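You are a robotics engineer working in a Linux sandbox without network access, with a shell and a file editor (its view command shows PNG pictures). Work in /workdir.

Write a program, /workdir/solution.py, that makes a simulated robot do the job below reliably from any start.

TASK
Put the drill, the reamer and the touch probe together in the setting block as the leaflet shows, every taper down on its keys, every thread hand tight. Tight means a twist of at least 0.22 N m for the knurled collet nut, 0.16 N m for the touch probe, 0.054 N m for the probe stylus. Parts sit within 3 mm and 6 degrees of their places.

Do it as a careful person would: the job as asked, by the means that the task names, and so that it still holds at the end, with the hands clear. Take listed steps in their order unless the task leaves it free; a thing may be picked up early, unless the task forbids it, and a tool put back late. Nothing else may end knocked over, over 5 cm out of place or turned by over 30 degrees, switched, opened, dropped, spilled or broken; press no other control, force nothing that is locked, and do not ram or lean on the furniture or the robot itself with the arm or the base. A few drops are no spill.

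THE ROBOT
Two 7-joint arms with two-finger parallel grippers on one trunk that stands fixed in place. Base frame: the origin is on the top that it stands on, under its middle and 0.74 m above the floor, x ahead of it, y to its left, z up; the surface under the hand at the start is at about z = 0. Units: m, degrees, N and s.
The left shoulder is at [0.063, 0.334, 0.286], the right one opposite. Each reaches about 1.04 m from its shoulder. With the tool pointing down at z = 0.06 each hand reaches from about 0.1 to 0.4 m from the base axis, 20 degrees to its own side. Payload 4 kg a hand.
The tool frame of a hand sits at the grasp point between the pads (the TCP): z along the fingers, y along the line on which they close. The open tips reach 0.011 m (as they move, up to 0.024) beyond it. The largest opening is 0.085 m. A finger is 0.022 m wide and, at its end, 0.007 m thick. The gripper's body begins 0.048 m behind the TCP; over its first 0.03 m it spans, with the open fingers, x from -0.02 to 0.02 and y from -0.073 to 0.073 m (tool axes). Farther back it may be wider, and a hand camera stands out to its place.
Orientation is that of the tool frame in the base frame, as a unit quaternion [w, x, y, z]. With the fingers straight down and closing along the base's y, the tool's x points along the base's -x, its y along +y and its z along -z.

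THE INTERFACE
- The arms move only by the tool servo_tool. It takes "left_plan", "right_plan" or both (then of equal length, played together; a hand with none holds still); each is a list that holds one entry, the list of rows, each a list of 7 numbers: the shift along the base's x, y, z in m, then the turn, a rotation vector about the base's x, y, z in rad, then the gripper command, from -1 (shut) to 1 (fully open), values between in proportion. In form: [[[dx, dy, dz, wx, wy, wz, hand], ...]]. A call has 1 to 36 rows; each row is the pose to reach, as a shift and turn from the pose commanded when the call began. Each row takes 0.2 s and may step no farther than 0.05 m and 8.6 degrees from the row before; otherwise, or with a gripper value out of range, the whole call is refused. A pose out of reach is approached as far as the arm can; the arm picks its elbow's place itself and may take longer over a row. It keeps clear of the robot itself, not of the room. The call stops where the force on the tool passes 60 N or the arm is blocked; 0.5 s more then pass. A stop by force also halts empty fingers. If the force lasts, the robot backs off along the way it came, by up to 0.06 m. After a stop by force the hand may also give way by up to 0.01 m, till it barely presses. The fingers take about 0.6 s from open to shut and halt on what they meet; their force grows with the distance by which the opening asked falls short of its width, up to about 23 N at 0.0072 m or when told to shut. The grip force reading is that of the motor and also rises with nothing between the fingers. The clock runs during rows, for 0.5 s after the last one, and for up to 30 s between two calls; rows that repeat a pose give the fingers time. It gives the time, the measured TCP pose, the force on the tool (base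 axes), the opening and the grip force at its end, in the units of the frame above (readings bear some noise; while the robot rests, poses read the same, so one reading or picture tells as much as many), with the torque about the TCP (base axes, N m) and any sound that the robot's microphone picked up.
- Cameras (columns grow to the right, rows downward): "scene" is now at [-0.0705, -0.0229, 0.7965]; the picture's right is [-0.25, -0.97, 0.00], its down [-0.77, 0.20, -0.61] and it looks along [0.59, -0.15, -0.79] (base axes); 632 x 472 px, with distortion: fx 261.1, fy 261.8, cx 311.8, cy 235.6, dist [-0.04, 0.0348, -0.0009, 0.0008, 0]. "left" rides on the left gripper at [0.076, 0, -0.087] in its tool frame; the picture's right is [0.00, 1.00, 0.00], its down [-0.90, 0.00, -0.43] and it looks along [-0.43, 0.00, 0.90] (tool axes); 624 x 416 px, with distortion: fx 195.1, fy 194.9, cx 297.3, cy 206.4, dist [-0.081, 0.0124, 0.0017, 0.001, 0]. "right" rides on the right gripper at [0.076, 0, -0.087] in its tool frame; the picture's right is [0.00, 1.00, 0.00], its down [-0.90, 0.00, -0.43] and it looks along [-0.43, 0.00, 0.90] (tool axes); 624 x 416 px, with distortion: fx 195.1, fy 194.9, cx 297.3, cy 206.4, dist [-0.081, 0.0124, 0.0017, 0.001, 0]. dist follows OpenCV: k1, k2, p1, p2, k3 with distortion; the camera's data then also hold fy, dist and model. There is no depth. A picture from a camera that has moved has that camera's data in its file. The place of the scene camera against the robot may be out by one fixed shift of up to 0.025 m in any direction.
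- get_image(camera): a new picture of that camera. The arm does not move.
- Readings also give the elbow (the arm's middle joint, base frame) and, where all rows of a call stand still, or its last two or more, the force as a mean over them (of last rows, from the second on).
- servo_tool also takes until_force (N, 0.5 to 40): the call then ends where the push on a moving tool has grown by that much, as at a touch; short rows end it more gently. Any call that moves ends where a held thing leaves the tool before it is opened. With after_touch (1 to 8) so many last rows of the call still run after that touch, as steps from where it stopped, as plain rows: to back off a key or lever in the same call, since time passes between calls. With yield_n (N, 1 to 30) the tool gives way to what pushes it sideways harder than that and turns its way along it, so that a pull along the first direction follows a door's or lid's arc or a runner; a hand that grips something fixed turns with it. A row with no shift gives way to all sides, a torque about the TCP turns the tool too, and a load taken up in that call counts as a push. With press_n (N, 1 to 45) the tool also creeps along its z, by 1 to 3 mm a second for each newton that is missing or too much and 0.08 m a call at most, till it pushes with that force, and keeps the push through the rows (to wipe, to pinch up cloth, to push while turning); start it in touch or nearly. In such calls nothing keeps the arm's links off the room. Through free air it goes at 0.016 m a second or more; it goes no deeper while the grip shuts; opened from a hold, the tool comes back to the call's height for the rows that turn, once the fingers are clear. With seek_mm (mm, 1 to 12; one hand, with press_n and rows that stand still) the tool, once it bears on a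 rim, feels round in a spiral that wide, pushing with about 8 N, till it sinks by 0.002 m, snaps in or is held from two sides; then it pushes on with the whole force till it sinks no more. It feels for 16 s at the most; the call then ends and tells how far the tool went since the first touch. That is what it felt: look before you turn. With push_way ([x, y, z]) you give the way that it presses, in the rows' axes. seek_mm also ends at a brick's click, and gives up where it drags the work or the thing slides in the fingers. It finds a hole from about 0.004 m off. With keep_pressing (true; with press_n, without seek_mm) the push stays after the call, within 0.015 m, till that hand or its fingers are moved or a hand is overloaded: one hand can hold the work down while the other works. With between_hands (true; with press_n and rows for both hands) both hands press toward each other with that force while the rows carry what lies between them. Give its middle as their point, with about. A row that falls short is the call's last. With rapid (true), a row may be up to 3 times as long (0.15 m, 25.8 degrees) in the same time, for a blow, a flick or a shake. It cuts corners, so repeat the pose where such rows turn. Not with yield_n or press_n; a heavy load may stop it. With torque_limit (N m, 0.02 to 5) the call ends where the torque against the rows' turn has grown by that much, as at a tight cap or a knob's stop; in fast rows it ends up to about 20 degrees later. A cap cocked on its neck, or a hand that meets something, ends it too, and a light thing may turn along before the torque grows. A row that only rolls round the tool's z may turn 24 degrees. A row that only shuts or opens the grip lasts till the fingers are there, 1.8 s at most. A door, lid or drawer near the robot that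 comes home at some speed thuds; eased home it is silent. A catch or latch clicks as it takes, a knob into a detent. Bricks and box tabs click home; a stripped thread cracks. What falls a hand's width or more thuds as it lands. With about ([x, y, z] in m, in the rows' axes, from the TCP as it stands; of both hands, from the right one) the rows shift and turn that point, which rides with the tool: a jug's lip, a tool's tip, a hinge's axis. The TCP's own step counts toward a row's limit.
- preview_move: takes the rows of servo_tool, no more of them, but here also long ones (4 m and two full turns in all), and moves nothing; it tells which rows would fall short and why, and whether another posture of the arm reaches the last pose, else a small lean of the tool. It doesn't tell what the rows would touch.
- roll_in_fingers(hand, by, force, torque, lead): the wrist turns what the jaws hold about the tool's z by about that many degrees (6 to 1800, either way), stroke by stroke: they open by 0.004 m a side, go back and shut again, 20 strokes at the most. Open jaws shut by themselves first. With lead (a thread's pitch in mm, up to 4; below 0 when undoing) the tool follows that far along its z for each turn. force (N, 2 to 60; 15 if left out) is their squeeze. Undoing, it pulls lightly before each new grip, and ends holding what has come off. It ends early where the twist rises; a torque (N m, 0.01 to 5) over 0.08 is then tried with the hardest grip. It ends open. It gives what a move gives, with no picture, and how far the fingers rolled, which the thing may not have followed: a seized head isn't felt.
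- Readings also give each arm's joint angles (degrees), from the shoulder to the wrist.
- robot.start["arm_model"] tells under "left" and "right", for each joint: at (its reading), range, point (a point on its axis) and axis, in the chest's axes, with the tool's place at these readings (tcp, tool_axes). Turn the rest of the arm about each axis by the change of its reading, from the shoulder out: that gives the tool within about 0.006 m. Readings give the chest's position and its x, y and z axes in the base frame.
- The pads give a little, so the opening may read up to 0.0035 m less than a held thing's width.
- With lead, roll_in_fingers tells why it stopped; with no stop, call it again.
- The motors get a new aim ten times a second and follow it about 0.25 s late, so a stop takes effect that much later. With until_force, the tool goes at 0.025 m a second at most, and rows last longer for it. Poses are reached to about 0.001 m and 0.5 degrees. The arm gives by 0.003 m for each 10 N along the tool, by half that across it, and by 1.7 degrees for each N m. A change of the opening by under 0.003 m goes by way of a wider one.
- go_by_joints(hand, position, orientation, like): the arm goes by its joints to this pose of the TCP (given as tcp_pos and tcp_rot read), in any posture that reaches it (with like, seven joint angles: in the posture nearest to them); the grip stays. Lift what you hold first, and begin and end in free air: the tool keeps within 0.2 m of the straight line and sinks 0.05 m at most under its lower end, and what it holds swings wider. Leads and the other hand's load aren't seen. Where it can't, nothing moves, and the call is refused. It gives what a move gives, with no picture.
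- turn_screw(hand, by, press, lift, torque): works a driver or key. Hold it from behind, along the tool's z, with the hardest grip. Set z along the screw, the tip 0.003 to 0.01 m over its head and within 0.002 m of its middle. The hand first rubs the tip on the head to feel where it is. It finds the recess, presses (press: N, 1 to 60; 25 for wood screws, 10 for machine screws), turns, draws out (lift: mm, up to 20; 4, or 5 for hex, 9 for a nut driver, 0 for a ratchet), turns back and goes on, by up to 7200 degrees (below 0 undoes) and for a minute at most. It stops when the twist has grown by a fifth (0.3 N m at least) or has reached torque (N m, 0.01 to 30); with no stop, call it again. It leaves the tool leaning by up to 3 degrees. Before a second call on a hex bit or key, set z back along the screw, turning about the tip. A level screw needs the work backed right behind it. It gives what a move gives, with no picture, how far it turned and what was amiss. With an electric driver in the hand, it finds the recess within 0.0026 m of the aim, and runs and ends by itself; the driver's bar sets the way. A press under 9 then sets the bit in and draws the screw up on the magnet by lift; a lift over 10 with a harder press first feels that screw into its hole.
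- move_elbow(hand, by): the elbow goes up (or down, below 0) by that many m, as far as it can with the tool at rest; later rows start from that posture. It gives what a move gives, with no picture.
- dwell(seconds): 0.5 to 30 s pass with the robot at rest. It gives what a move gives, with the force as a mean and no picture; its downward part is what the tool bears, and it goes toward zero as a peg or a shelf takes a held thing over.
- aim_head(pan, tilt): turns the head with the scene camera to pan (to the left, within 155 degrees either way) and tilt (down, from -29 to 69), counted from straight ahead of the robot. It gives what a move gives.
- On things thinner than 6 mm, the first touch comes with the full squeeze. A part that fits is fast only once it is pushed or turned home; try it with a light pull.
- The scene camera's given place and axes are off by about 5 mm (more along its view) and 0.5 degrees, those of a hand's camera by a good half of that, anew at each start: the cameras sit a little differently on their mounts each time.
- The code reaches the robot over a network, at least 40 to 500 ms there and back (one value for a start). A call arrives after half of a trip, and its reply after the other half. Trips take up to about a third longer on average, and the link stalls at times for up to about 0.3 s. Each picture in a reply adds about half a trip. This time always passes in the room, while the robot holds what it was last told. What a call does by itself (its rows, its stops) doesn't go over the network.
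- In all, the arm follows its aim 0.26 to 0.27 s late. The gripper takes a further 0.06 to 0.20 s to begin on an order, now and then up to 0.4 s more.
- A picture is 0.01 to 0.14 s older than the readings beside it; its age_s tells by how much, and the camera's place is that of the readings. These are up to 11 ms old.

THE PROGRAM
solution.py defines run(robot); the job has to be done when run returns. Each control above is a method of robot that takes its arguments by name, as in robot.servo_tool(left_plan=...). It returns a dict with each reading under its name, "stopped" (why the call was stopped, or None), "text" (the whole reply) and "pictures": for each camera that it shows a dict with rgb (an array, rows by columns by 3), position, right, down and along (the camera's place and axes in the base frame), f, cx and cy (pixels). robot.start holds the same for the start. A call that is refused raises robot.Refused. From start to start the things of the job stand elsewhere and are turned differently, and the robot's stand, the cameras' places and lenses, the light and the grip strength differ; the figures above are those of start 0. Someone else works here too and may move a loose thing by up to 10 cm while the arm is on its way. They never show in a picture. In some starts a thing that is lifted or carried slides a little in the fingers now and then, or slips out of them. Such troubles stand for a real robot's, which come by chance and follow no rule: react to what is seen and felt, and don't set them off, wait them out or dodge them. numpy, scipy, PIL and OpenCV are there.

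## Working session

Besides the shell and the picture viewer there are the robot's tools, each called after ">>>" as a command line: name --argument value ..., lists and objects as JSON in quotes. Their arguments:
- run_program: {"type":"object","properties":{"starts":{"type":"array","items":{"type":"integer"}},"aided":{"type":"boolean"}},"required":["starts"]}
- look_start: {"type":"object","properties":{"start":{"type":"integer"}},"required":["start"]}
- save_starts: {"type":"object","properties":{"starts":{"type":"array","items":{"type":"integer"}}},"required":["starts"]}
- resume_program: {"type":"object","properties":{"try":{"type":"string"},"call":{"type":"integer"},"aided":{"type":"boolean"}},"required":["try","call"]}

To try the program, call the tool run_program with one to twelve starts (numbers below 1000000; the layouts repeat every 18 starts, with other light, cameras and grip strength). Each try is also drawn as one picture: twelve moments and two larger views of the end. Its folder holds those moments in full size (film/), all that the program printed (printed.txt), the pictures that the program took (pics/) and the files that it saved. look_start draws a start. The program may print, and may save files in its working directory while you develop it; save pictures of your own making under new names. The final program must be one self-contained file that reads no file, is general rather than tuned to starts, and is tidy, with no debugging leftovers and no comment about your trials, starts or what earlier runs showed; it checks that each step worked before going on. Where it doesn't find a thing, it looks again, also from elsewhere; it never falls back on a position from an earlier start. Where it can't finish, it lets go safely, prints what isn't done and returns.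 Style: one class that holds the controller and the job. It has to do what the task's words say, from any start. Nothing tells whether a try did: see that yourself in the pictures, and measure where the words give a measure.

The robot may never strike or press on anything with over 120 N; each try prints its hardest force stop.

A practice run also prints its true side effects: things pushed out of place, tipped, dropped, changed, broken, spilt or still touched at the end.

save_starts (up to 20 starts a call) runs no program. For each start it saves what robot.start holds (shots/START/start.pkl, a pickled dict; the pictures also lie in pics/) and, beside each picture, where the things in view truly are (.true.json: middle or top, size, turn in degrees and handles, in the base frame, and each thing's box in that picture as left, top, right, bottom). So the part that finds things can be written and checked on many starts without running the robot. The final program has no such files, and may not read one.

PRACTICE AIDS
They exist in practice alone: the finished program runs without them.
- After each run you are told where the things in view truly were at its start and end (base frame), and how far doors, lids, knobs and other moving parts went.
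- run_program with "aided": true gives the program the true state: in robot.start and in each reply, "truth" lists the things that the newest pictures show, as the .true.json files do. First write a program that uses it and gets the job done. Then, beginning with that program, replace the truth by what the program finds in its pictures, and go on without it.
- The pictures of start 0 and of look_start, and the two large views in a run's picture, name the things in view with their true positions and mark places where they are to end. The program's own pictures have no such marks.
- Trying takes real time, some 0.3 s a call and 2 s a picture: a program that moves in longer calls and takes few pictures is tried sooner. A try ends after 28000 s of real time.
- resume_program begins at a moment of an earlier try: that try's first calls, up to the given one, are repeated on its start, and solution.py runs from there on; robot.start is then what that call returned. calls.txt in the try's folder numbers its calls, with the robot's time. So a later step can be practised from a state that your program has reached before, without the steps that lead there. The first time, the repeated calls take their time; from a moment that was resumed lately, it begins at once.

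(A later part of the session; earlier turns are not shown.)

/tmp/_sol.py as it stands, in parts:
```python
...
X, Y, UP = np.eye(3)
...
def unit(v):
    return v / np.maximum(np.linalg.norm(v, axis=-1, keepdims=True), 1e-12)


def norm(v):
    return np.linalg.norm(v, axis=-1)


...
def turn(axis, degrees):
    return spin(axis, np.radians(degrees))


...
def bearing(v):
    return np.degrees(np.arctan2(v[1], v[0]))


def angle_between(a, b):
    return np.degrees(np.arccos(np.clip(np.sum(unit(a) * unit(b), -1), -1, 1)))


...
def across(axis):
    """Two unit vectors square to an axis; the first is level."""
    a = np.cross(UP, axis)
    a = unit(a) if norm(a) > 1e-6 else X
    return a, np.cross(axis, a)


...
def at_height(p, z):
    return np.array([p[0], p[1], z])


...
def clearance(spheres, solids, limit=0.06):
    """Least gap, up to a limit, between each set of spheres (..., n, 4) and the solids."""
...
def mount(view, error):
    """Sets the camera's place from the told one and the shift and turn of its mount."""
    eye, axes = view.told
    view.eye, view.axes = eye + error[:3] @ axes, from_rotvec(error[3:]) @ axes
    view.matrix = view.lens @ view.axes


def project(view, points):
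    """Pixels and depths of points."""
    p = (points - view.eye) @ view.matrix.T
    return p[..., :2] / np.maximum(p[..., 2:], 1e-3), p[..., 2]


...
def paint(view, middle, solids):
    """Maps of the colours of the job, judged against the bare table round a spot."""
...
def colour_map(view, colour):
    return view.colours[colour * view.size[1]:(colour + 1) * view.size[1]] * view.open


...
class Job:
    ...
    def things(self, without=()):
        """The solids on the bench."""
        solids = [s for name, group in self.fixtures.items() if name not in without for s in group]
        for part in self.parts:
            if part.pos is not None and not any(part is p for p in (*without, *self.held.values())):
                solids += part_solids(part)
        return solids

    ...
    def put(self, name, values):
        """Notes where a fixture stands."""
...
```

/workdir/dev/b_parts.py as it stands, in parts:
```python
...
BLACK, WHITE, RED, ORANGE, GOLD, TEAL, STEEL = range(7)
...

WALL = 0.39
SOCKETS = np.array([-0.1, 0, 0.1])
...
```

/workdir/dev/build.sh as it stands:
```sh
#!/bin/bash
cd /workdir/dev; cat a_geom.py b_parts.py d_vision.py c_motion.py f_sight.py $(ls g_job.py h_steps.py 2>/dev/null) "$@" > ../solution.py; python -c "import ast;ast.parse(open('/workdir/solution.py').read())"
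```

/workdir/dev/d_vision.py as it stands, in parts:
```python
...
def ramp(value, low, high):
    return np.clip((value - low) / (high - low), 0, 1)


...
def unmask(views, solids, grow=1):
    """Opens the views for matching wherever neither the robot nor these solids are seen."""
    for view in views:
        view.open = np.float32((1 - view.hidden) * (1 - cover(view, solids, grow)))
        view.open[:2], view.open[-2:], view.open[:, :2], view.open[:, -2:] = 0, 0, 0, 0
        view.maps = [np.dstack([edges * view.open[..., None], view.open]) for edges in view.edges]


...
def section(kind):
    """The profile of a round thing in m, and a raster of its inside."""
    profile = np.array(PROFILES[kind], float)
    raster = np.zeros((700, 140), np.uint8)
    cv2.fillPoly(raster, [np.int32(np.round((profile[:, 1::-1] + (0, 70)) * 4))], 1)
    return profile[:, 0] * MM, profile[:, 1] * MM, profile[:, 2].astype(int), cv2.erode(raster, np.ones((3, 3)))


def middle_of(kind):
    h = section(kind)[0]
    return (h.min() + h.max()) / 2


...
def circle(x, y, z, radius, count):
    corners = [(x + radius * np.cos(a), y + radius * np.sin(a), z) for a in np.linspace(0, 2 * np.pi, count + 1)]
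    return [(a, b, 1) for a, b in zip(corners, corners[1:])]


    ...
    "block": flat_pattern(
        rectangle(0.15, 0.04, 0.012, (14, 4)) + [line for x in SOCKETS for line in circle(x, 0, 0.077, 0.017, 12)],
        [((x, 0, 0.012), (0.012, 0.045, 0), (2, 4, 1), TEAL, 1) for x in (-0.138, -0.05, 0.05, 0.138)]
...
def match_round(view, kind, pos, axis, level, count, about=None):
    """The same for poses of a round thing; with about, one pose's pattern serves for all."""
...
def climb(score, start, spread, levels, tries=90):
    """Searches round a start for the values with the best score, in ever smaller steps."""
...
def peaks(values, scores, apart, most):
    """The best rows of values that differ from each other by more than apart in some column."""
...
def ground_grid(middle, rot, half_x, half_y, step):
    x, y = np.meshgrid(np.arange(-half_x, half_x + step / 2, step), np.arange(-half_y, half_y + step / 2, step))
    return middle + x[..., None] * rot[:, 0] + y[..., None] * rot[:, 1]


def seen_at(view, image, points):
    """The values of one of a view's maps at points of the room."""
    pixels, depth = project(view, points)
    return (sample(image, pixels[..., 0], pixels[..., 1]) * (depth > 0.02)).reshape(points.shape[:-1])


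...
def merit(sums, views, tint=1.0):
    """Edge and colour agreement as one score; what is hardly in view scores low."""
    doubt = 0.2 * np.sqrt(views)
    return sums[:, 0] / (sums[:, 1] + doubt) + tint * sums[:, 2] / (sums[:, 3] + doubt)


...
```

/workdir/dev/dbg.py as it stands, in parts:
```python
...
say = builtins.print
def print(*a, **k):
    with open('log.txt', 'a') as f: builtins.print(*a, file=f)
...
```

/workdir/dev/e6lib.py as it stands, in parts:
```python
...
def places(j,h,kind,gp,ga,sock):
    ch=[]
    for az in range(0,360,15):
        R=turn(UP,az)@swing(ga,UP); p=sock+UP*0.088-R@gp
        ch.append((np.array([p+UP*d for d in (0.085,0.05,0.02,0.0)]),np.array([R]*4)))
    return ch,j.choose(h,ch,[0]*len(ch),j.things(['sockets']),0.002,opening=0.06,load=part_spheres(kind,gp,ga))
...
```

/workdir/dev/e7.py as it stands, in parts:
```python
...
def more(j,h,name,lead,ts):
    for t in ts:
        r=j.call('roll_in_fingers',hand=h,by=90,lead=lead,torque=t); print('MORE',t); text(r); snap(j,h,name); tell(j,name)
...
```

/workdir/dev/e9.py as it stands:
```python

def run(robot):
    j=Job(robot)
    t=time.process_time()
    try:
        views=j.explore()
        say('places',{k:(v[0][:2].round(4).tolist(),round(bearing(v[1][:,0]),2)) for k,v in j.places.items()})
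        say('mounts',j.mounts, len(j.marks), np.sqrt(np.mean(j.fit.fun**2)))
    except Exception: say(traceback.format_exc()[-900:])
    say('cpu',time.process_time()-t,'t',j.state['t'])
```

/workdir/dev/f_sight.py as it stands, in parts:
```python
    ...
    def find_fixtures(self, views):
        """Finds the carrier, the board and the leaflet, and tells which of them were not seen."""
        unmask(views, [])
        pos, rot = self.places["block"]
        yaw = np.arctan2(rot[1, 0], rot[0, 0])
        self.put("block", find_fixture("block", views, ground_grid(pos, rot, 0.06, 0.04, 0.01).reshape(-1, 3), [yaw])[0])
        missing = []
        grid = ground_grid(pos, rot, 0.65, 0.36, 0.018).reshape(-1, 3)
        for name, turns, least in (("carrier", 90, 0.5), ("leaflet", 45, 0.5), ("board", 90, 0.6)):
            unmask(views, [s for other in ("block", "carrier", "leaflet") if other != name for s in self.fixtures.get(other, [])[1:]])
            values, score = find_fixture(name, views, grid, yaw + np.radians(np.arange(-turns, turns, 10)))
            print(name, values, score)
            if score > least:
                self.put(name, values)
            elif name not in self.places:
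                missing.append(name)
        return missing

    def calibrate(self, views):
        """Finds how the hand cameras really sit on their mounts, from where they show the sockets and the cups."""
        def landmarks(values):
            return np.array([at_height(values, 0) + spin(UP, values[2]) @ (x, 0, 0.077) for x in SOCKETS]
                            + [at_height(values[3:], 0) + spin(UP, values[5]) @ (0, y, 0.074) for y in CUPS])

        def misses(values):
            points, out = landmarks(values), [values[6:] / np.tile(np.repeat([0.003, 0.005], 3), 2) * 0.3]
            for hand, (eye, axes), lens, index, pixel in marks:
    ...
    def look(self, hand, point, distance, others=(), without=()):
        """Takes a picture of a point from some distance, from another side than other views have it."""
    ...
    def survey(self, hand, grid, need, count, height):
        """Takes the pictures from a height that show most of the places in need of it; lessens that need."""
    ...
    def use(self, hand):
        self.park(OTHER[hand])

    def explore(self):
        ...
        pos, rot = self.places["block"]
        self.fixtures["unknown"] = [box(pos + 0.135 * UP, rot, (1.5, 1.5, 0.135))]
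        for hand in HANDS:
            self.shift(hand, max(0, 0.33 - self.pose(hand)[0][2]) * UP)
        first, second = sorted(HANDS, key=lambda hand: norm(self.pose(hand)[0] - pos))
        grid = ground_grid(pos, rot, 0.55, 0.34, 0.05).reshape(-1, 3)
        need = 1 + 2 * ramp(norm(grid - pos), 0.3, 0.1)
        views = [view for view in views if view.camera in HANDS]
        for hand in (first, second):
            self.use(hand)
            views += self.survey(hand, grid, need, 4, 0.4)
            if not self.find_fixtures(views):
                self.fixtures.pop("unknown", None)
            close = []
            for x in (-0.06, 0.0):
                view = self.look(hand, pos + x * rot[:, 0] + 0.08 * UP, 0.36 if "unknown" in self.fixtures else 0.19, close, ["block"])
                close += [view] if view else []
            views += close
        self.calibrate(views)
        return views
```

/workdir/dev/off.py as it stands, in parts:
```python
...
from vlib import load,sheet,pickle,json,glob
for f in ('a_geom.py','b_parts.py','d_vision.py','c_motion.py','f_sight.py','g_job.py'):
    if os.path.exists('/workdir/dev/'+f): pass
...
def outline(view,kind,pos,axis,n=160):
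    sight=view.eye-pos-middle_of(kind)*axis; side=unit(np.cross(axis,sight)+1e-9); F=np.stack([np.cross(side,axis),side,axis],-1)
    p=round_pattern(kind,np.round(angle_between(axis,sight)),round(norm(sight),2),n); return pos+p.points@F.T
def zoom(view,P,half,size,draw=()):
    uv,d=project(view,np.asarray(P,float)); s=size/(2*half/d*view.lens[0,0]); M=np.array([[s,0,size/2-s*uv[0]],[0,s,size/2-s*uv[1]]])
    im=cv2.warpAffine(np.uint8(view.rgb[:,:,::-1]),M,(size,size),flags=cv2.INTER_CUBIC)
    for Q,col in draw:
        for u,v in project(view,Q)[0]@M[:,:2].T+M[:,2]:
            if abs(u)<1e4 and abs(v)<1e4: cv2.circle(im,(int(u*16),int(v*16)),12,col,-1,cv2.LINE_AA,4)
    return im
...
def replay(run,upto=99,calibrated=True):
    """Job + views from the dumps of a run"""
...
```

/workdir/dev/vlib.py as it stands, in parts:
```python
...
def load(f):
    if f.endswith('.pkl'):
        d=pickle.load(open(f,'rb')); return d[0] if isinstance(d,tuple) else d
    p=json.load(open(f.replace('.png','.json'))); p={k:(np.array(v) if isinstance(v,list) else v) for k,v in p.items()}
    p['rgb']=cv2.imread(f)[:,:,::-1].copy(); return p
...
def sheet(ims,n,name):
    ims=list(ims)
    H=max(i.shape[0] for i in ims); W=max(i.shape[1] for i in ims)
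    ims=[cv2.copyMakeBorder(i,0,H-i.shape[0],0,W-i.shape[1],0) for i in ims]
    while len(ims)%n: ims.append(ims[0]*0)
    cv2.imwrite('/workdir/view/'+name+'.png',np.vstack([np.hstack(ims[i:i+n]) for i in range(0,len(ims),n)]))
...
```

```bash
cd /workdir/dev; python - <<'EOF'
s=open('b_parts.py').read()
import re
s=re.sub(r'"socket": .*','"socket": [(12, 0, STEEL), (12, 26.6, STEEL), (77.7, 26.6, STEEL), (77.7, 16.8, STEEL), (30, 9.5, STEEL), (30, 0, STEEL)],',s)
s=re.sub(r'"cup": .*','"cup": [(8, 0, RED), (8, 26.6, RED), (74, 26.6, RED), (74, 16.3, RED), (28, 10, RED), (28, 0, RED)],',s)
s=s.replace('WALL = 0.39','''# How each kind may rest on the bench: the rise of its axis in degrees.
RESTS = {"chuck": (0, 14), "shank": (0, 16), "nut": (90, -90, 0), "probe": (90, 0), "collet": (90, -90, 0),
         "drill": (0,), "reamer": (0,), "stylus": (-8,)}

WALL = 0.39
HOLES = (-0.06, 0, 0.06)
HOLE_FLOORS = {"drill": 0.004, "reamer": 0.004, "stylus": 0.016}''')
open('b_parts.py','w').write(s)
s=open('d_vision.py').read()
s=s.replace("circle(x, 0, 0.077, 0.017, 12)","circle(x, 0, 0.078, 0.017, 12)")
s+='''

def sag(kind, axis):
    """How far below its middle a round thing reaches when its axis points one way or another."""
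    h, r = section(kind)[:2]
    rise = np.asarray(axis)[..., 2:]
    return (r * np.sqrt(np.maximum(1 - rise ** 2, 0)) - (h - middle_of(kind)) * rise).max(-1)


def part_sums(kind, views, pos, axis, level, count, about=None):
    """Matches poses of a part in several views; near views weigh more."""
    sums = np.zeros((len(pos), 4))
    for view in views:
        weight = 1 if about is None else np.clip(0.3 / norm(view.eye - about[0]), 0.3, 2) ** 2
        sums += weight * match_round(view, kind, pos, axis, level, count, about)
    return sums


def judge(kind, views, pos, axis):
    """The score of one pose of a part, and how much of the part the views have in sight."""
    sums = part_sums(kind, views, pos[None], axis[None], 0, 160, (pos, axis))
    return merit(sums, len(views), 0.4)[0], sums[0, 1]


def fit_part(kind, views, pos, axis, freedoms, levels, penalty=None):
    """Refines a pose; each freedom is a shift of the middle and a change of the axis, of the size to be expected."""
    freedoms, middle = np.array(freedoms, float), middle_of(kind)
    views = [view for view in views if judge(kind, [view], pos, axis)[1] > 0.05]

    def poses(values):
        change = values @ freedoms
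        axes = unit(axis + change[..., 3:])
        return pos + middle * (axis - axes) + change[..., :3], axes

    def score(values, level):
        sums = part_sums(kind, views, *poses(values), level, 160, poses(values.mean(0)))
        cost = 0.0005 * np.sum(values ** 2, -1) + (penalty(*poses(values)) if penalty else 0)
        return merit(sums, len(views), 0.15 + 0.15 * level) - cost

    return poses(climb(score, np.zeros(len(freedoms)), np.ones(len(freedoms)), levels, 28 * len(freedoms)))


def shifts(directions, size):
    return [(*(size * d), 0, 0, 0) for d in directions]


def leans(directions, size):
    return [(0, 0, 0, *(size * d)) for d in directions]
'''
open('d_vision.py','w').write(s)
s=open('f_sight.py').read()
s=s.replace("(x, 0, 0.077) for x in SOCKETS","(x, 0, 0.0777) for x in SOCKETS")
s=s.replace('(("carrier", 90, 0.5), ("leaflet", 45, 0.5), ("board", 90, 0.6))','(("carrier", 90, 0.4), ("leaflet", 45, 0.4), ("board", 90, 0.4))')
s=s.replace('''    def calibrate(self, views):''','''    def ground(self, points):
        """The height of the bench or of the plate that lies on it."""
        height = np.zeros(np.shape(points)[:-1])
        for name in self.places:
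            _, centre, rot, half = self.fixtures[name][0]
            height = np.maximum(height, 2 * half[2] * (np.abs((points - centre) @ rot) < half)[..., :2].all(-1))
        return height

    def screens(self, without=()):
        """What may hide a part: all that stands up from the bench."""
        feet = [self.fixtures[name][0] for name in self.places]
        return [solid for solid in self.things(without) if not any(solid is foot for foot in feet)]

    def fit_loose(self, kind, views, pos, axis, spread, levels):
        """Refines the pose of a part that stands or lies about."""
        if abs(axis[2]) > 0.999:
            return fit_part(kind, views, pos, axis, shifts((X, Y), spread), levels)

        def unlikely(p, a):
            air = p[:, 2] + middle_of(kind) * a[:, 2] - sag(kind, a)
            return 40 * np.maximum(-air, 0) + 0.015 * ramp(air, 0, 0.002)

        freedoms = shifts((X, Y, UP), spread) + leans(across(axis), 25 * spread)
        return fit_part(kind, views, pos, axis, freedoms, levels, unlikely)

    def search(self, kind, views, middle, half_x, half_y):
        """The best places for a kind of part in an area, as (score, position, axis)."""
        large = kind in ("chuck", "shank")
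        grid = ground_grid(at_height(middle, 0), self.places["block"][1], half_x, half_y, 0.008 if large else 0.005)
        busy = sum(seen_at(view, view.busy * view.open, grid + 0.02 * UP) for view in views)
        busy = busy / (0.3 + sum(seen_at(view, view.open, grid + 0.02 * UP) for view in views))
        grid = grid[ndimage.maximum_filter(busy, 3) > 0.1]
        grid = grid[clearance(np.c_[grid + 0.024 * UP, np.zeros(len(grid))][:, None], self.screens() + self.walls) > 0]
        found = []
        for rise in RESTS[kind] if len(grid) else ():
            standing = abs(rise) == 90
            axes = turn(UP, [0] if standing else np.arange(0, 360, 12 if kind in HOLE_FLOORS else 15)) @ turn(Y, -rise) @ X
            axis, middles = np.tile(axes, (len(grid), 1)), np.repeat(grid, len(axes), 0)
            middles[:, 2] = sag(kind, axis) + self.ground(middles) * (not large)
            pos = middles - middle_of(kind) * axis
            scores = merit(part_sums(kind, views, pos, axis, 2 if large else 1, 48), len(views), 0.6)
            for row in peaks(np.c_[pos, axis], scores, (0.02, 0.02, 1, 0.6, 0.6, 1), 6 if large else 4):
                fit = self.fit_loose(kind, views, row[:3], row[3:], 0.004, (2, 2, 1, 1, 1, 1, 0, 0, 0) if large else (1, 1, 1, 0, 0, 0))
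                found.append((judge(kind, views, *fit)[0], *fit))
        return sorted(found, key=lambda fit: -fit[0])

    def calibrate(self, views):''')
open('f_sight.py','w').write(s)
EOF
cat >> off.py <<'EOF'
NAMES={'chuck':'collet chuck','shank':'probe shank','collet':'collet','nut':'knurled collet nut','probe':'touch probe','drill':'twist drill','reamer':'reamer','stylus':'probe stylus'}
def err(kind,pos,axis,truth):
    m=pos+middle_of(kind)*axis
    ts=[t for t in truth if t['name']==NAMES[kind]]
    if not ts: return None
    t=min(ts,key=lambda t:norm(m-t['centre']))
    return ((m-t['centre'])*1000).round(1).tolist(), round(float(angle_between(axis,UP))),t['tilt']
EOF
cat > t6.py <<'EOF'
from off import *
for run in sys.argv[1:]:
    j,views,truth=replay(run)
    j.find_fixtures(views); j.calibrate(views); pickle.dump((j.places,j.mounts),open(f'/tmp/{run}.cal','wb'))
    for kind,n in (('chuck',2),('shank',1),('probe',1),('nut',2),('collet',2)):
        t0=time.time(); unmask(views,j.screens())
        f=j.search(kind,views,j.work,0.55,0.34); print(run,kind,round(time.time()-t0,1))
        keep=[]
        for s,p,a in f:
            if all(norm(p-q)>0.02 or a@b<0.8 for _,q,b in keep): keep.append((s,p,a))
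        for s,p,a in keep[:n+2]: print('    ',round(s,2),err(kind,p,a,truth))
        k=0
        for s,p,a in f:
            if k<n and all(norm(p-q.pos)>0.025 for q in j.parts): j.parts.append(Thing(kind=kind,pos=p,axis=a)); k+=1
EOF
python t6.py 016_start0 016_start7 | grep -v "^carrier \[\|^leaflet\|^board\|^0\."
```

```text
016_start0 chuck 8.6
     0.26 ([2.0, 0.3, -0.0], 89, 88)
     0.25 ([-40.5, 91.6, -10.8], 92, 89)
     0.24 ([-104.5, 40.1, -11.5], 91, 89)
     0.23 ([-122.1, 16.3, -11.8], 90, 89)
016_start0 shank 9.2
     0.09 ([-233.2, -378.8, 1.5], 75, 75)
     0.08 ([168.9, -80.7, 2.1], 77, 75)
     0.08 ([243.4, -26.5, 14.4], 110, 75)
016_start0 probe 8.3
     0.39 ([35.6, 378.6, 2.0], 101, 0)
     0.28 ([-8.2, 328.1, 3.1], 85, 0)
     0.26 ([-30.2, 328.1, 5.2], 78, 0)
016_start0 nut 8.6
     0.65 ([0.3, 0.1, -0.5], 0, 0)
     0.63 ([0.7, -0.1, -0.5], 0, 0)
     0.56 ([1.5, 0.9, -0.5], 180, 0)
     0.54 ([1.2, 1.7, -0.5], 180, 0)
016_start0 collet 8.4
     0.28 ([0.6, -0.8, 0.0], 0, 0)
     0.26 ([0.2, -0.7, 0.0], 0, 0)
     0.18 ([0.7, -97.7, -5.3], 84, 0)
     0.17 ([4.5, -103.1, 0.0], 180, 0)
016_start7 chuck 8.2
     0.28 ([1.8, 0.2, 1.3], 77, 75)
     0.18 ([-87.2, 43.2, -2.1], 80, 91)
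     0.17 ([-134.8, -25.9, -1.5], 85, 91)
     0.17 ([-66.3, 57.9, -1.8], 82, 91)
016_start7 shank 6.8
     0.11 ([537.5, -135.2, 12.1], 107, 74)
     0.09 ([515.7, -106.4, 0.7], 76, 74)
     0.07 ([-28.1, -371.1, 7.9], 97, 74)
016_start7 probe 7.7
     0.5 ([-0.7, -1.5, 0.0], 0, 0)
     0.42 ([-119.0, 287.1, 1.7], 90, 0)
     0.38 ([-63.5, 342.7, 1.4], 90, 0)
016_start7 nut 9.1
     0.73 ([-0.0, -0.5, -0.5], 0, 0)
     0.69 ([-0.8, -1.1, -0.5], 0, 0)
     0.61 ([-0.8, -1.4, -0.5], 180, 0)
     0.57 ([-0.3, 0.4, -0.5], 180, 0)
016_start7 collet 7.5
     0.18 ([-86.7, -37.7, 0.8], 85, 83)
     0.16 ([38.7, 55.6, 3.2], 96, 83)
     0.14 ([123.0, -37.3, 6.0], 180, 83)
     0.14 ([-86.4, -44.3, 6.0], 180, 83)
```

```bash
cd /workdir/dev; cat >> off.py <<'EOF'
def ready(run):
    j,views,truth=replay(run)
    f=f'/tmp/{run}.cal'
    if not os.path.exists(f):
        j.find_fixtures(views); j.calibrate(views); pickle.dump((j.places,j.mounts),open(f,'wb'))
    places,j.mounts=pickle.load(open(f,'rb'))
    for k,(p,R) in places.items(): j.put(k,np.array([p[0],p[1],np.radians(bearing(R[:,0]))]))
    for v in views: mount(v,j.mounts[v.camera]); paint(v,j.work,j.things())
    unmask(views,j.screens())
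    return j,views,truth
def true_fit(j,views,t):
    kind=[k for k in NAMES if NAMES[k]==t['name']][0]
    if t['tilt']<3: return kind,np.array(t['centre'])-middle_of(kind)*UP,UP
    axes=turn(UP,np.arange(0,360,5))@turn(Y,t['tilt']-90)@X; pos=np.array(t['centre'])-middle_of(kind)*axes
    i=np.argmax(merit(part_sums(kind,views,pos,axes,1,160),len(views),.3))
    return kind,*j.fit_loose(kind,views,pos[i],axes[i],0.002,(1,1,0,0,0,0))
EOF
cat > t7.py <<'EOF'
from off import *
ims=[]
for run in sys.argv[2:]:
    j,views,truth=ready(run)
    for t in truth:
        if t['name'] not in [NAMES[k] for k in sys.argv[1].split(',')]: continue
        kind,p,a=true_fit(j,views,t)
        S=np.array([part_sums(kind,[v],p[None],a[None],0,160)[0] for v in views]); s=S.sum(0)
        print(kind,round(judge(kind,views,p,a)[0],2),err(kind,p,a,truth),'edge',(s[0]/s[1]).round(2),'col',(s[2]/s[3]).round(2),'seen',s[1].round(1))
        for i in sorted(range(len(views)),key=lambda i:norm(views[i].eye-p)/(S[i,1]+.01))[:2]:
            v=views[i]; m=p+a*middle_of(kind); h=0.075 if kind in('chuck','shank') else 0.035
            ims+=[zoom(v,m,h,300),zoom(v,m,h,300,[(outline(v,kind,p,a),(0,255,0))])]
            uv=project(v,m)[0]; sc=300/(2*h/project(v,m)[1]*v.lens[0,0]); M=np.array([[sc,0,150-sc*uv[0]],[0,sc,150-sc*uv[1]]])
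            ims.append(cv2.warpAffine(np.uint8(255*np.dstack([colour_map(v,BLACK),colour_map(v,RED),norm(v.edges[0]).clip(0,1)])),M,(300,300)))
sheet(ims,6,'t7')
EOF
python t7.py chuck,shank 016_start0 016_start7 | grep -v "^0\."
```

```text
chuck 0.27 ([1.6, 0.3, -0.1], 88, 88) edge 0.2 col 0.23 seen 10.9
chuck 0.26 ([1.4, 1.1, -0.5], 89, 89) edge 0.22 col 0.17 seen 9.0
shank 0.1 ([0.3, -0.3, 1.6], 75, 75) edge 0.15 col -0.06 seen 11.6
chuck 0.27 ([-0.2, -0.7, 0.5], 92, 91) edge 0.22 col 0.19 seen 6.6
chuck 0.27 ([1.7, 0.2, 1.3], 77, 75) edge 0.2 col 0.21 seen 9.0
shank 0.11 ([-0.3, -1.2, 0.6], 75, 74) edge 0.2 col -0.14 seen 4.5
```

View /workdir/view/t7.png

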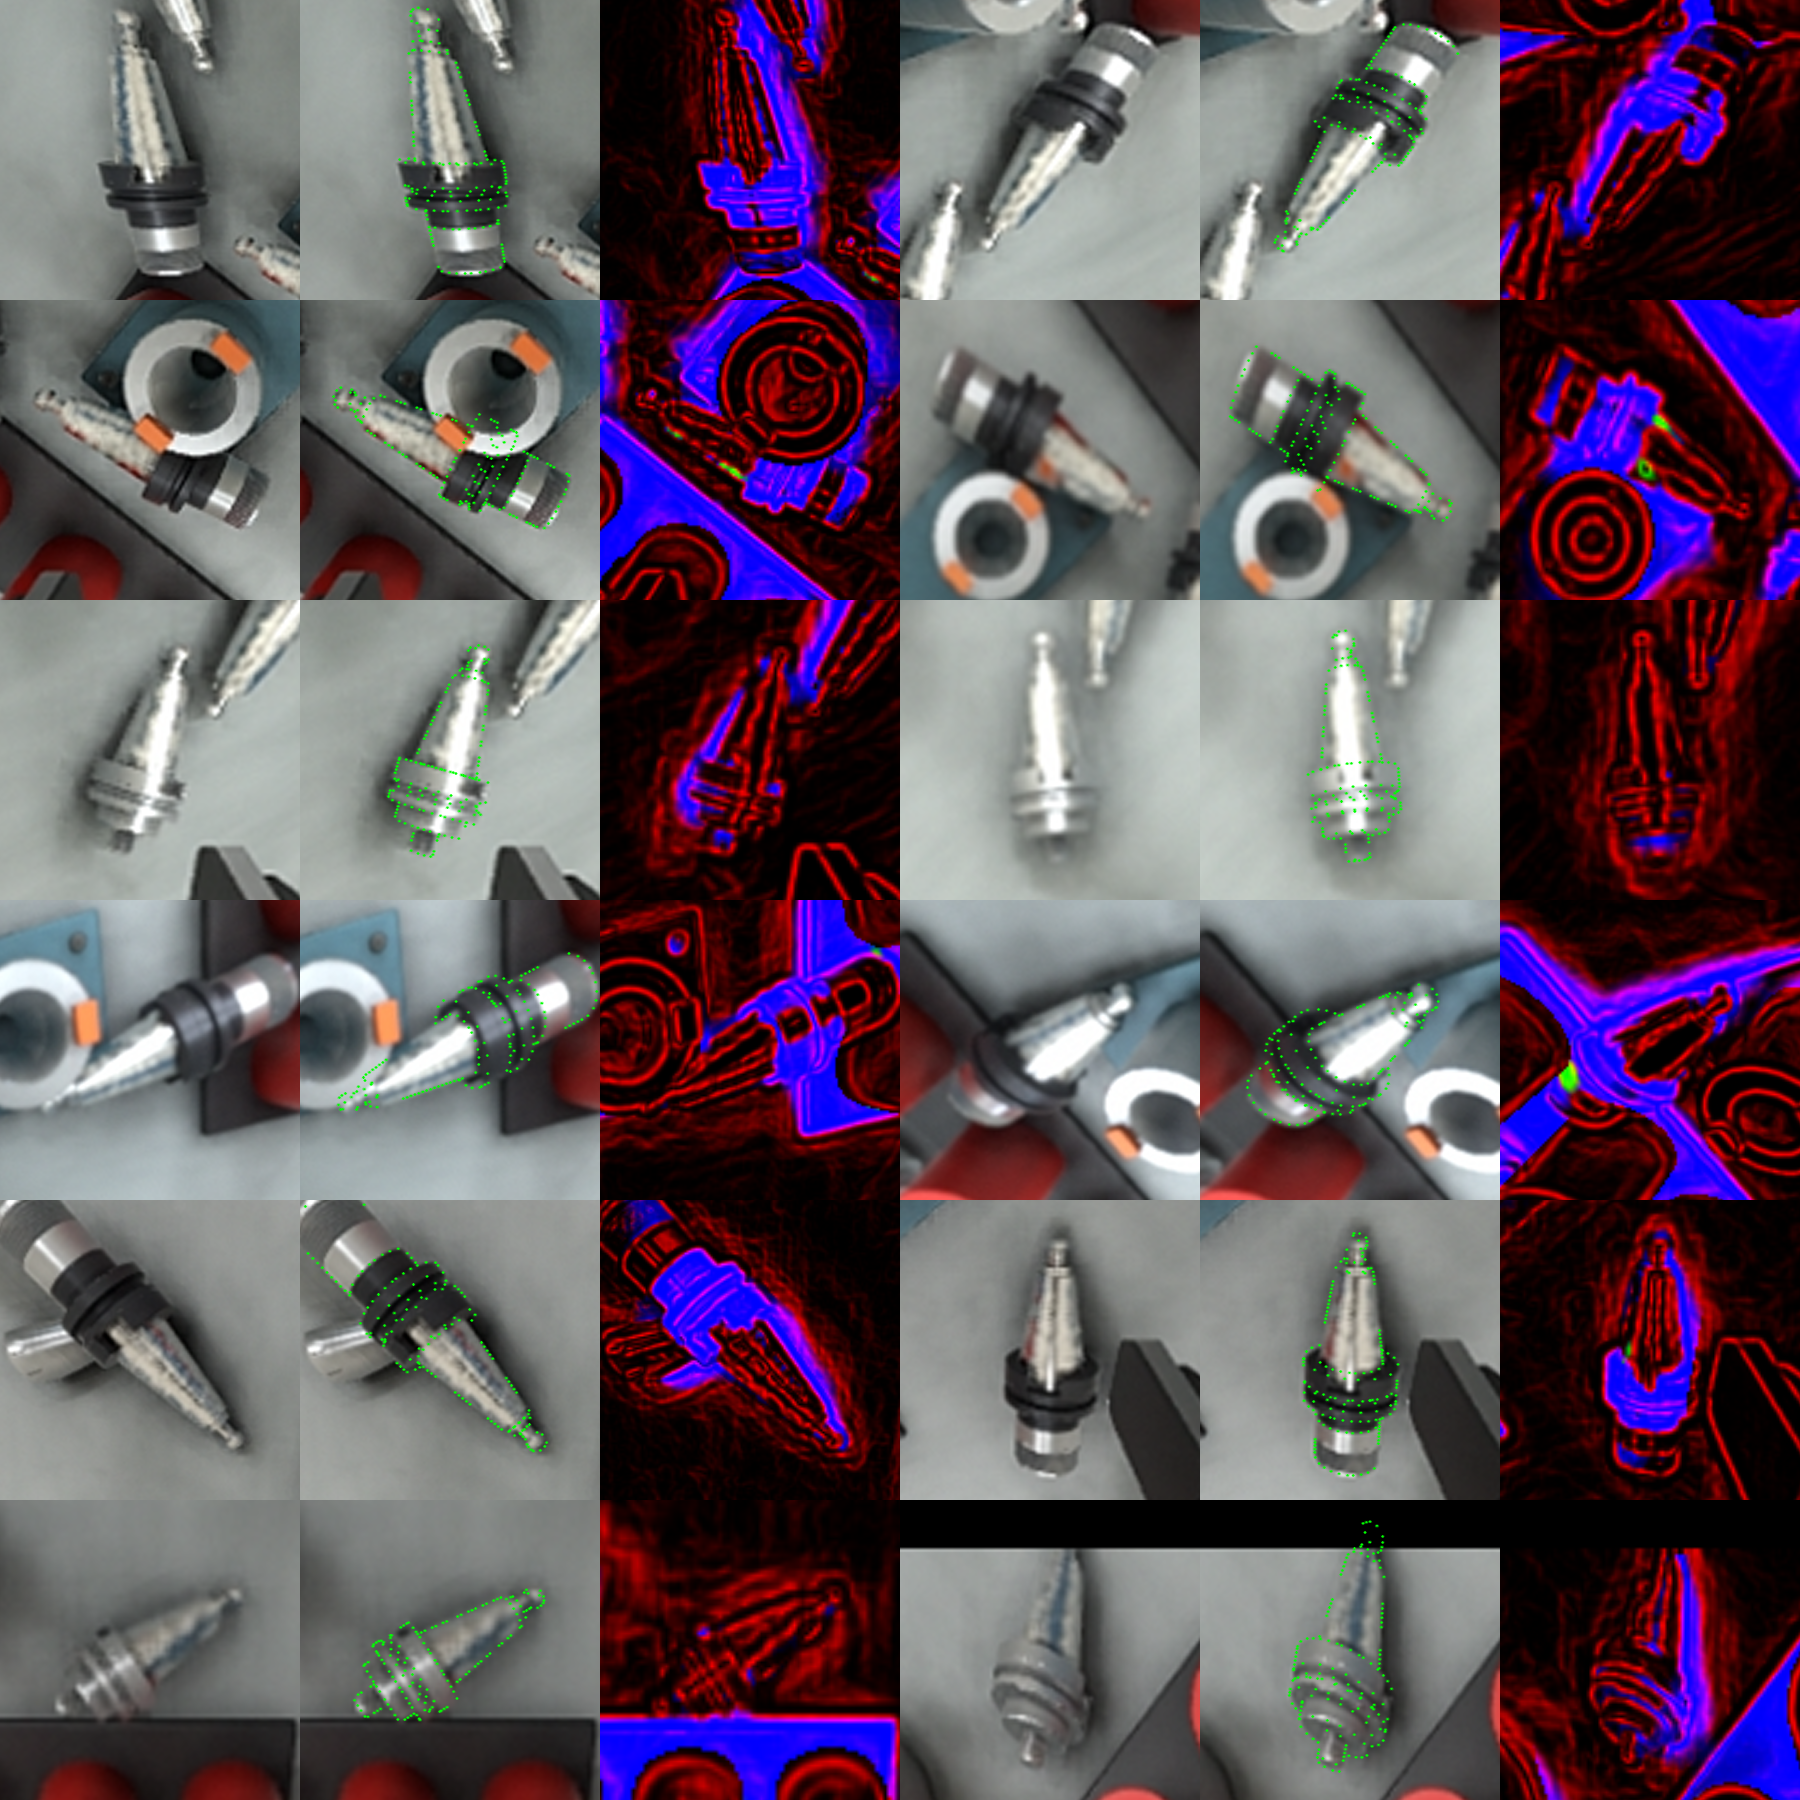

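```bash
cd /workdir/dev; python - <<'EOF'
s=open('f_sight.py').read()
a=s.index('        for hand in (first, second):'); b=s.index('        self.calibrate(views)\n        return views')
s=s[:a]+'''        for hand in (first, second):
            self.use(hand)
            for _ in range(2):
                if "unknown" in self.fixtures:
                    views += self.survey(hand, grid, need, 2, 0.4)
                    if not self.find_fixtures(views):
                        del self.fixtures["unknown"]
            if "unknown" not in self.fixtures:
                views += self.survey(hand, grid, need, 4, 0.29)
                close = []
                for x in (-0.05, 0.05):
                    view = self.look(hand, pos + x * rot[:, 0] + 0.08 * UP, 0.19, close, ["block"])
                    close += [view] if view else []
                views += close
        self.find_fixtures(views)
'''+s[b:]
open('f_sight.py','w').write(s)
s=open('e9.py').read()
s=s.replace("say('places'","print('places'").replace("say('mounts'","print('mounts'")
open('e9.py','w').write(s)
EOF
./build.sh dbg.py e9.py
```

```text
(no output)
```

>>> run_program --starts '[1,2,3,5,6,8,10,11]' --aided true

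```text
start 1: the program ran to its end; ended at 106 s after 38 calls; force stops 0; side effects: none; picture: runs/017_start1/film.png
truly, at the start (base frame, m): collet chuck middle [0.279, -0.034, 0.022], turned 151.0 degrees; collet middle [0.344, -0.229, 0.017], turned -37.0 degrees; collet chuck middle [0.418, -0.06, 0.023], turned 138.0 degrees; collet middle [0.138, -0.202, 0.017], turned 2.0 degrees; twist drill middle [0.552, -0.342, 0.049], turned -19.0 degrees; reamer middle [0.533, -0.399, 0.042], turned -19.0 degrees; probe shank middle [0.371, 0.14, 0.018], turned -69.0 degrees; knurled collet nut middle [0.309, -0.315, 0.014], turned 99.0 degrees; knurled collet nut middle [0.4, -0.509, 0.014], turned 89.0 degrees; touch probe middle [0.186, -0.295, 0.021], turned -110.0 degrees; probe stylus middle [0.513, -0.456, 0.043], turned -19.0 degrees; tool board middle [0.532, -0.399, 0.011], turned -19.0 degrees; taper carrier middle [0.246, 0.039, 0.037], turned -71.0 degrees
truly, at the end (base frame, m): collet chuck middle [0.279, -0.034, 0.022], turned 151.0 degrees; collet middle [0.344, -0.229, 0.017], turned -37.0 degrees; collet chuck middle [0.418, -0.06, 0.023], turned 138.0 degrees; collet middle [0.138, -0.202, 0.017], turned 2.0 degrees; twist drill middle [0.552, -0.342, 0.049], turned -19.0 degrees; reamer middle [0.533, -0.399, 0.042], turned -19.0 degrees; probe shank middle [0.371, 0.14, 0.018], turned -69.0 degrees; knurled collet nut middle [0.309, -0.315, 0.014], turned 99.0 degrees; knurled collet nut middle [0.4, -0.509, 0.014], turned 89.0 degrees; touch probe middle [0.186, -0.295, 0.021], turned -110.0 degrees; probe stylus middle [0.513, -0.456, 0.043], turned -19.0 degrees; tool board middle [0.532, -0.399, 0.011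], turned -19.0 degrees; taper carrier middle [0.246, 0.039, 0.037], turned -71.0 degrees; leaflet middle [0.781, -0.287, 0.133], turned -39.0 degrees
cpu 15.337132361 t 105.1

start 2: the program ran to its end; ended at 97 s after 40 calls; force stops 0; side effects: none; picture: runs/017_start2/film.png
truly, at the start (base frame, m): collet chuck middle [0.286, -0.015, 0.023], turned -168.0 degrees; collet middle [0.08, -0.201, 0.017], turned -78.0 degrees; collet chuck middle [0.45, -0.078, 0.023], turned 130.0 degrees; collet middle [0.391, 0.051, 0.017], turned 112.0 degrees; twist drill middle [0.572, -0.375, 0.049], turned -43.0 degrees; reamer middle [0.53, -0.419, 0.042], turned -43.0 degrees; probe shank middle [0.381, -0.093, 0.018], turned -70.0 degrees; knurled collet nut middle [0.332, -0.274, 0.014], turned 128.0 degrees; knurled collet nut middle [0.389, -0.35, 0.014], turned 171.0 degrees; touch probe middle [0.318, -0.485, 0.021], turned -48.0 degrees; probe stylus middle [0.489, -0.463, 0.043], turned -43.0 degrees; leaflet middle [0.763, -0.218, 0.133], turned -47.0 degrees; tool board middle [0.53, -0.419, 0.011], turned -43.0 degrees
truly, at the end (base frame, m): collet chuck middle [0.286, -0.015, 0.023], turned -168.0 degrees; collet middle [0.08, -0.201, 0.017], turned -78.0 degrees; collet chuck middle [0.45, -0.078, 0.023], turned 130.0 degrees; collet middle [0.391, 0.051, 0.017], turned 112.0 degrees; twist drill middle [0.572, -0.375, 0.049], turned -43.0 degrees; reamer middle [0.53, -0.419, 0.042], turned -43.0 degrees; probe shank middle [0.381, -0.093, 0.018], turned -70.0 degrees; knurled collet nut middle [0.332, -0.274, 0.014], turned 128.0 degrees; knurled collet nut middle [0.389, -0.35, 0.014], turned 171.0 degrees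; touch probe middle [0.318, -0.485, 0.021], turned -48.0 degrees; probe stylus middle [0.489, -0.463, 0.043], turned -43.0 degrees; tool board middle [0.53, -0.419, 0.011], turned -43.0 degrees; leaflet middle [0.763, -0.218, 0.133], turned -47.0 degrees; taper carrier middle [0.161, -0.009, 0.037], turned -51.0 degrees
cpu 15.425773013999999 t 97.1

start 3: the program ran to its end; ended at 112 s after 41 calls; force stops 0; side effects: none; picture: runs/017_start3/film.png
truly, at the start (base frame, m): collet chuck middle [0.069, -0.183, 0.023], turned 170.0 degrees; collet middle [0.492, -0.015, 0.017], turned 20.0 degrees; collet chuck middle [0.268, -0.255, 0.023], turned 87.0 degrees; collet middle [0.131, -0.292, 0.017], turned 32.0 degrees; twist drill middle [0.581, -0.378, 0.049], turned -39.0 degrees; reamer middle [0.544, -0.424, 0.042], turned -39.0 degrees; probe shank middle [0.294, 0.214, 0.019], turned -26.0 degrees; knurled collet nut middle [0.408, -0.09, 0.014], turned -73.0 degrees; knurled collet nut middle [0.502, -0.188, 0.014], turned -132.0 degrees; touch probe middle [0.261, -0.3, 0.021], turned -116.0 degrees; probe stylus middle [0.506, -0.471, 0.043], turned -39.0 degrees; tool board middle [0.544, -0.424, 0.011], turned -39.0 degrees; taper carrier middle [0.198, 0.051, 0.037], turned -55.0 degrees
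truly, at the end (base frame, m): collet chuck middle [0.069, -0.183, 0.023], turned 170.0 degrees; collet middle [0.492, -0.015, 0.017], turned 20.0 degrees; collet chuck middle [0.268, -0.255, 0.023], turned 87.0 degrees; collet middle [0.131, -0.292, 0.017], turned 32.0 degrees; twist drill middle [0.581, -0.378, 0.049], turned -39.0 degrees; reamer middle [0.544, -0.424, 0.042], turned -39.0 degrees; probe shank middle [0.294, 0.214, 0.019], turned -26.0 degrees; knurled collet nut middle [0.408, -0.09, 0.014], turned -73.0 degrees; knurled collet nut middle [0.502, -0.188, 0.014], turned -132.0 degrees; touch probe middle [0.261, -0.3, 0.021], turned -116.0 degrees; probe stylus middle [0.506, -0.471, 0.043], turned -39.0 degrees; tool board middle [0.544, -0.424, 0.011], turned -39.0 degrees; leaflet middle [0.785, -0.279, 0.133], turned -33.0 degrees
cpu 15.302965763000001 t 110.9

start 5: the program ran to its end; ended at 99 s after 43 calls; force stops 0; side effects: none; picture: runs/017_start5/film.png
truly, at the start (base frame, m): collet chuck middle [0.3, 0.01, 0.023], turned -79.0 degrees; collet middle [0.426, 0.139, 0.017], turned -26.0 degrees; collet chuck middle [0.183, -0.146, 0.023], turned -149.0 degrees; collet middle [0.242, -0.424, 0.017], turned -90.0 degrees; twist drill middle [0.56, -0.436, 0.049], turned -76.0 degrees; reamer middle [0.501, -0.45, 0.042], turned -76.0 degrees; probe shank middle [0.138, -0.199, 0.019], turned 104.0 degrees; knurled collet nut middle [0.455, -0.121, 0.014], turned 155.0 degrees; knurled collet nut middle [0.327, -0.305, 0.014], turned 59.0 degrees; touch probe middle [0.188, -0.312, 0.021], turned 21.0 degrees; probe stylus middle [0.443, -0.464, 0.043], turned -76.0 degrees; tool board middle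 [0.501, -0.45, 0.011], turned -76.0 degrees; leaflet middle [0.716, -0.261, 0.133], turned -34.0 degrees; taper carrier middle [0.177, -0.028, 0.037], turned -45.0 degrees
truly, at the end (base frame, m): collet chuck middle [0.3, 0.01, 0.023], turned -79.0 degrees; collet middle [0.426, 0.139, 0.017], turned -26.0 degrees; collet chuck middle [0.183, -0.146, 0.023], turned -149.0 degrees; collet middle [0.242, -0.424, 0.017], turned -90.0 degrees; twist drill middle [0.56, -0.436, 0.049], turned -76.0 degrees; reamer middle [0.501, -0.45, 0.042], turned -76.0 degrees; probe shank middle [0.138, -0.199, 0.019], turned 104.0 degrees; knurled collet nut middle [0.455, -0.121, 0.014], turned 155.0 degrees; knurled collet nut middle [0.327, -0.305, 0.014], turned 59.0 degrees; touch probe middle [0.188, -0.312, 0.021], turned 21.0 degrees; probe stylus middle [0.443, -0.464, 0.043], turned -76.0 degrees; tool board middle [0.501, -0.45, 0.011], turned -76.0 degrees; leaflet middle [0.716, -0.261, 0.133], turned -34.0 degrees; taper carrier middle [0.177, -0.028, 0.037], turned -45.0 degrees
cpu 16.099410159 t 98.5

start 6: the program ran to its end; ended at 92 s after 38 calls; force stops 0; side effects: none; picture: runs/017_start6/film.png
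truly, at the start (base frame, m): collet chuck middle [0.421, -0.126, 0.022], turned -56.0 degrees; collet middle [0.317, -0.303, 0.017], turned -2.0 degrees; collet chuck middle [0.447, -0.052, 0.023], turned -82.0 degrees; collet middle [0.311, -0.016, 0.017], turned -16.0 degrees; twist drill middle [0.608, -0.342, 0.049], turned -31.0 degrees; reamer middle [0.576, -0.393, 0.042], turned -31.0 degrees; probe shank middle [0.351, 0.071, 0.019], turned 125.0 degrees; knurled collet nut middle [0.498, -0.217, 0.014], turned -48.0 degrees; knurled collet nut middle [0.501, -0.537, 0.014], turned -96.0 degrees; touch probe middle [0.265, -0.265, 0.021], turned -165.0 degrees; probe stylus middle [0.545, -0.444, 0.043], turned -31.0 degrees; leaflet middle [0.73, -0.173, 0.133], turned -47.0 degrees; tool board middle [0.576, -0.393, 0.011], turned -31.0 degrees; taper carrier middle [0.191, -0.002, 0.037], turned -47.0 degrees
truly, at the end (base frame, m): collet chuck middle [0.421, -0.126, 0.022], turned -56.0 degrees; collet middle [0.317, -0.303, 0.017], turned -2.0 degrees; collet chuck middle [0.447, -0.052, 0.023], turned -82.0 degrees; collet middle [0.311, -0.016, 0.017], turned -16.0 degrees; twist drill middle [0.608, -0.342, 0.049], turned -31.0 degrees; reamer middle [0.576, -0.393, 0.042], turned -31.0 degrees; probe shank middle [0.351, 0.071, 0.019], turned 125.0 degrees; knurled collet nut middle [0.498, -0.217, 0.014], turned -48.0 degrees; knurled collet nut middle [0.501, -0.537, 0.014], turned -96.0 degrees; touch probe middle [0.265, -0.265, 0.021], turned -165.0 degrees; probe stylus middle [0.545, -0.444, 0.043], turned -31.0 degrees; tool board middle [0.576, -0.393, 0.011], turned -31.0 degrees; leaflet middle [0.73, -0.173, 0.133], turned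 -47.0 degrees; taper carrier middle [0.191, -0.002, 0.037], turned -47.0 degrees
cpu 15.374673038000001 t 91.3

start 8: the program ran to its end; ended at 114 s after 45 calls; force stops 0; side effects: none; picture: runs/017_start8/film.png
truly, at the start (base frame, m): collet chuck middle [0.368, -0.029, 0.023], turned 119.0 degrees; collet middle [0.483, -0.146, 0.017], turned -106.0 degrees; collet chuck middle [0.306, 0.095, 0.023], turned 138.0 degrees; collet middle [0.132, -0.209, 0.017], turned 85.0 degrees; twist drill middle [0.46, -0.356, 0.049], turned -43.0 degrees; reamer middle [0.419, -0.401, 0.042], turned -43.0 degrees; probe shank middle [0.123, 0.211, 0.019], turned 14.0 degrees; knurled collet nut middle [0.225, -0.282, 0.014], turned -156.0 degrees; knurled collet nut middle [0.065, -0.098, 0.014], turned -43.0 degrees; touch probe middle [0.242, -0.152, 0.021], turned -135.0 degrees; probe stylus middle [0.378, -0.445, 0.043], turned -43.0 degrees; tool board middle [0.419, -0.401, 0.011], turned -43.0 degrees; leaflet middle [0.685, -0.302, 0.133], turned -43.0 degrees
truly, at the end (base frame, m): collet chuck middle [0.368, -0.029, 0.023], turned 119.0 degrees; collet middle [0.483, -0.146, 0.017], turned -106.0 degrees; collet chuck middle [0.306, 0.095, 0.023], turned 138.0 degrees; collet middle [0.132, -0.209, 0.017], turned 85.0 degrees; twist drill middle [0.46, -0.356, 0.049], turned -43.0 degrees; reamer middle [0.419, -0.401, 0.042], turned -43.0 degrees; probe shank middle [0.123, 0.211, 0.019], turned 14.0 degrees; knurled collet nut middle [0.225, -0.282, 0.014], turned -156.0 degrees; knurled collet nut middle [0.065, -0.098, 0.014], turned -43.0 degrees; touch probe middle [0.242, -0.152, 0.021], turned -135.0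 degrees; probe stylus middle [0.378, -0.445, 0.043], turned -43.0 degrees; taper carrier middle [0.164, 0.099, 0.037], turned -40.0 degrees; tool board middle [0.419, -0.401, 0.011], turned -43.0 degrees; leaflet middle [0.685, -0.302, 0.133], turned -43.0 degrees
cpu 16.594511675 t 113.7

start 10: the program ran to its end; ended at 91 s after 37 calls; force stops 0; side effects: none; picture: runs/017_start10/film.png
truly, at the start (base frame, m): collet chuck middle [0.375, -0.044, 0.021], turned -92.0 degrees; collet middle [0.383, 0.12, 0.017], turned 120.0 degrees; collet chuck middle [0.082, -0.162, 0.023], turned 51.0 degrees; collet middle [0.237, -0.328, 0.017], turned 36.0 degrees; twist drill middle [0.596, -0.315, 0.049], turned -55.0 degrees; reamer middle [0.547, -0.35, 0.042], turned -55.0 degrees; probe shank middle [0.454, -0.051, 0.019], turned -141.0 degrees; knurled collet nut middle [0.313, -0.521, 0.014], turned 92.0 degrees; knurled collet nut middle [0.493, -0.207, 0.014], turned 69.0 degrees; touch probe middle [0.322, -0.229, 0.021], turned 41.0 degrees; probe stylus middle [0.497, -0.384, 0.043], turned -55.0 degrees; tool board middle [0.547, -0.35, 0.011], turned -55.0 degrees; taper carrier middle [0.177, -0.028, 0.037], turned -45.0 degrees
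truly, at the end (base frame, m): collet chuck middle [0.375, -0.044, 0.021], turned -92.0 degrees; collet middle [0.383, 0.12, 0.017], turned 120.0 degrees; collet chuck middle [0.082, -0.162, 0.023], turned 51.0 degrees; collet middle [0.237, -0.328, 0.017], turned 36.0 degrees; twist drill middle [0.596, -0.315, 0.049], turned -55.0 degrees; reamer middle [0.547, -0.35, 0.042], turned -55.0 degrees; probe shank middle [0.454, -0.051, 0.019], turned -141.0 degrees; knurled collet nut middle [0.313, -0.521, 0.014], turned 92.0 degrees; knurled collet nut middle [0.493, -0.207, 0.014], turned 69.0 degrees; touch probe middle [0.322, -0.229, 0.021], turned 41.0 degrees; probe stylus middle [0.497, -0.384, 0.043], turned -55.0 degrees; tool board middle [0.547, -0.35, 0.011], turned -55.0 degrees; taper carrier middle [0.177, -0.028, 0.037], turned -45.0 degrees; leaflet middle [0.783, -0.268, 0.133], turned -42.0 degrees
cpu 15.883939842999999 t 91.0

start 11: the program ran to its end; ended at 98 s after 37 calls; force stops 0; side effects: none; picture: runs/017_start11/film.png
truly, at the start (base frame, m): collet chuck middle [0.432, -0.106, 0.023], turned -54.0 degrees; collet middle [0.075, -0.201, 0.017], turned -151.0 degrees; collet chuck middle [0.289, -0.313, 0.02], turned -55.0 degrees; collet middle [0.268, -0.346, 0.017], turned -100.0 degrees; twist drill middle [0.622, -0.406, 0.049], turned -70.0 degrees; reamer middle [0.566, -0.427, 0.042], turned -70.0 degrees; probe shank middle [0.311, 0.087, 0.019], turned -111.0 degrees; knurled collet nut middle [0.373, -0.059, 0.014], turned -44.0 degrees; knurled collet nut middle [0.315, -0.403, 0.014], turned -137.0 degrees; touch probe middle [0.253, -0.207, 0.021], turned -171.0 degrees; probe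 stylus middle [0.51, -0.447, 0.043], turned -70.0 degrees; tool board middle [0.566, -0.427, 0.011], turned -70.0 degrees; leaflet middle [0.724, -0.232, 0.133], turned -55.0 degrees
truly, at the end (base frame, m): collet chuck middle [0.432, -0.106, 0.023], turned -54.0 degrees; collet middle [0.075, -0.201, 0.017], turned -151.0 degrees; collet chuck middle [0.289, -0.313, 0.02], turned -55.0 degrees; collet middle [0.268, -0.346, 0.017], turned -100.0 degrees; twist drill middle [0.622, -0.406, 0.049], turned -70.0 degrees; reamer middle [0.566, -0.427, 0.042], turned -70.0 degrees; probe shank middle [0.311, 0.087, 0.019], turned -111.0 degrees; knurled collet nut middle [0.373, -0.059, 0.014], turned -44.0 degrees; knurled collet nut middle [0.315, -0.403, 0.014], turned -137.0 degrees; touch probe middle [0.253, -0.207, 0.021], turned -171.0 degrees; probe stylus middle [0.51, -0.447, 0.043], turned -70.0 degrees; tool board middle [0.566, -0.427, 0.011], turned -70.0 degrees; leaflet middle [0.724, -0.232, 0.133], turned -55.0 degrees; taper carrier middle [0.177, -0.028, 0.037], turned -45.0 degrees
cpu 15.698941686 t 97.3
```

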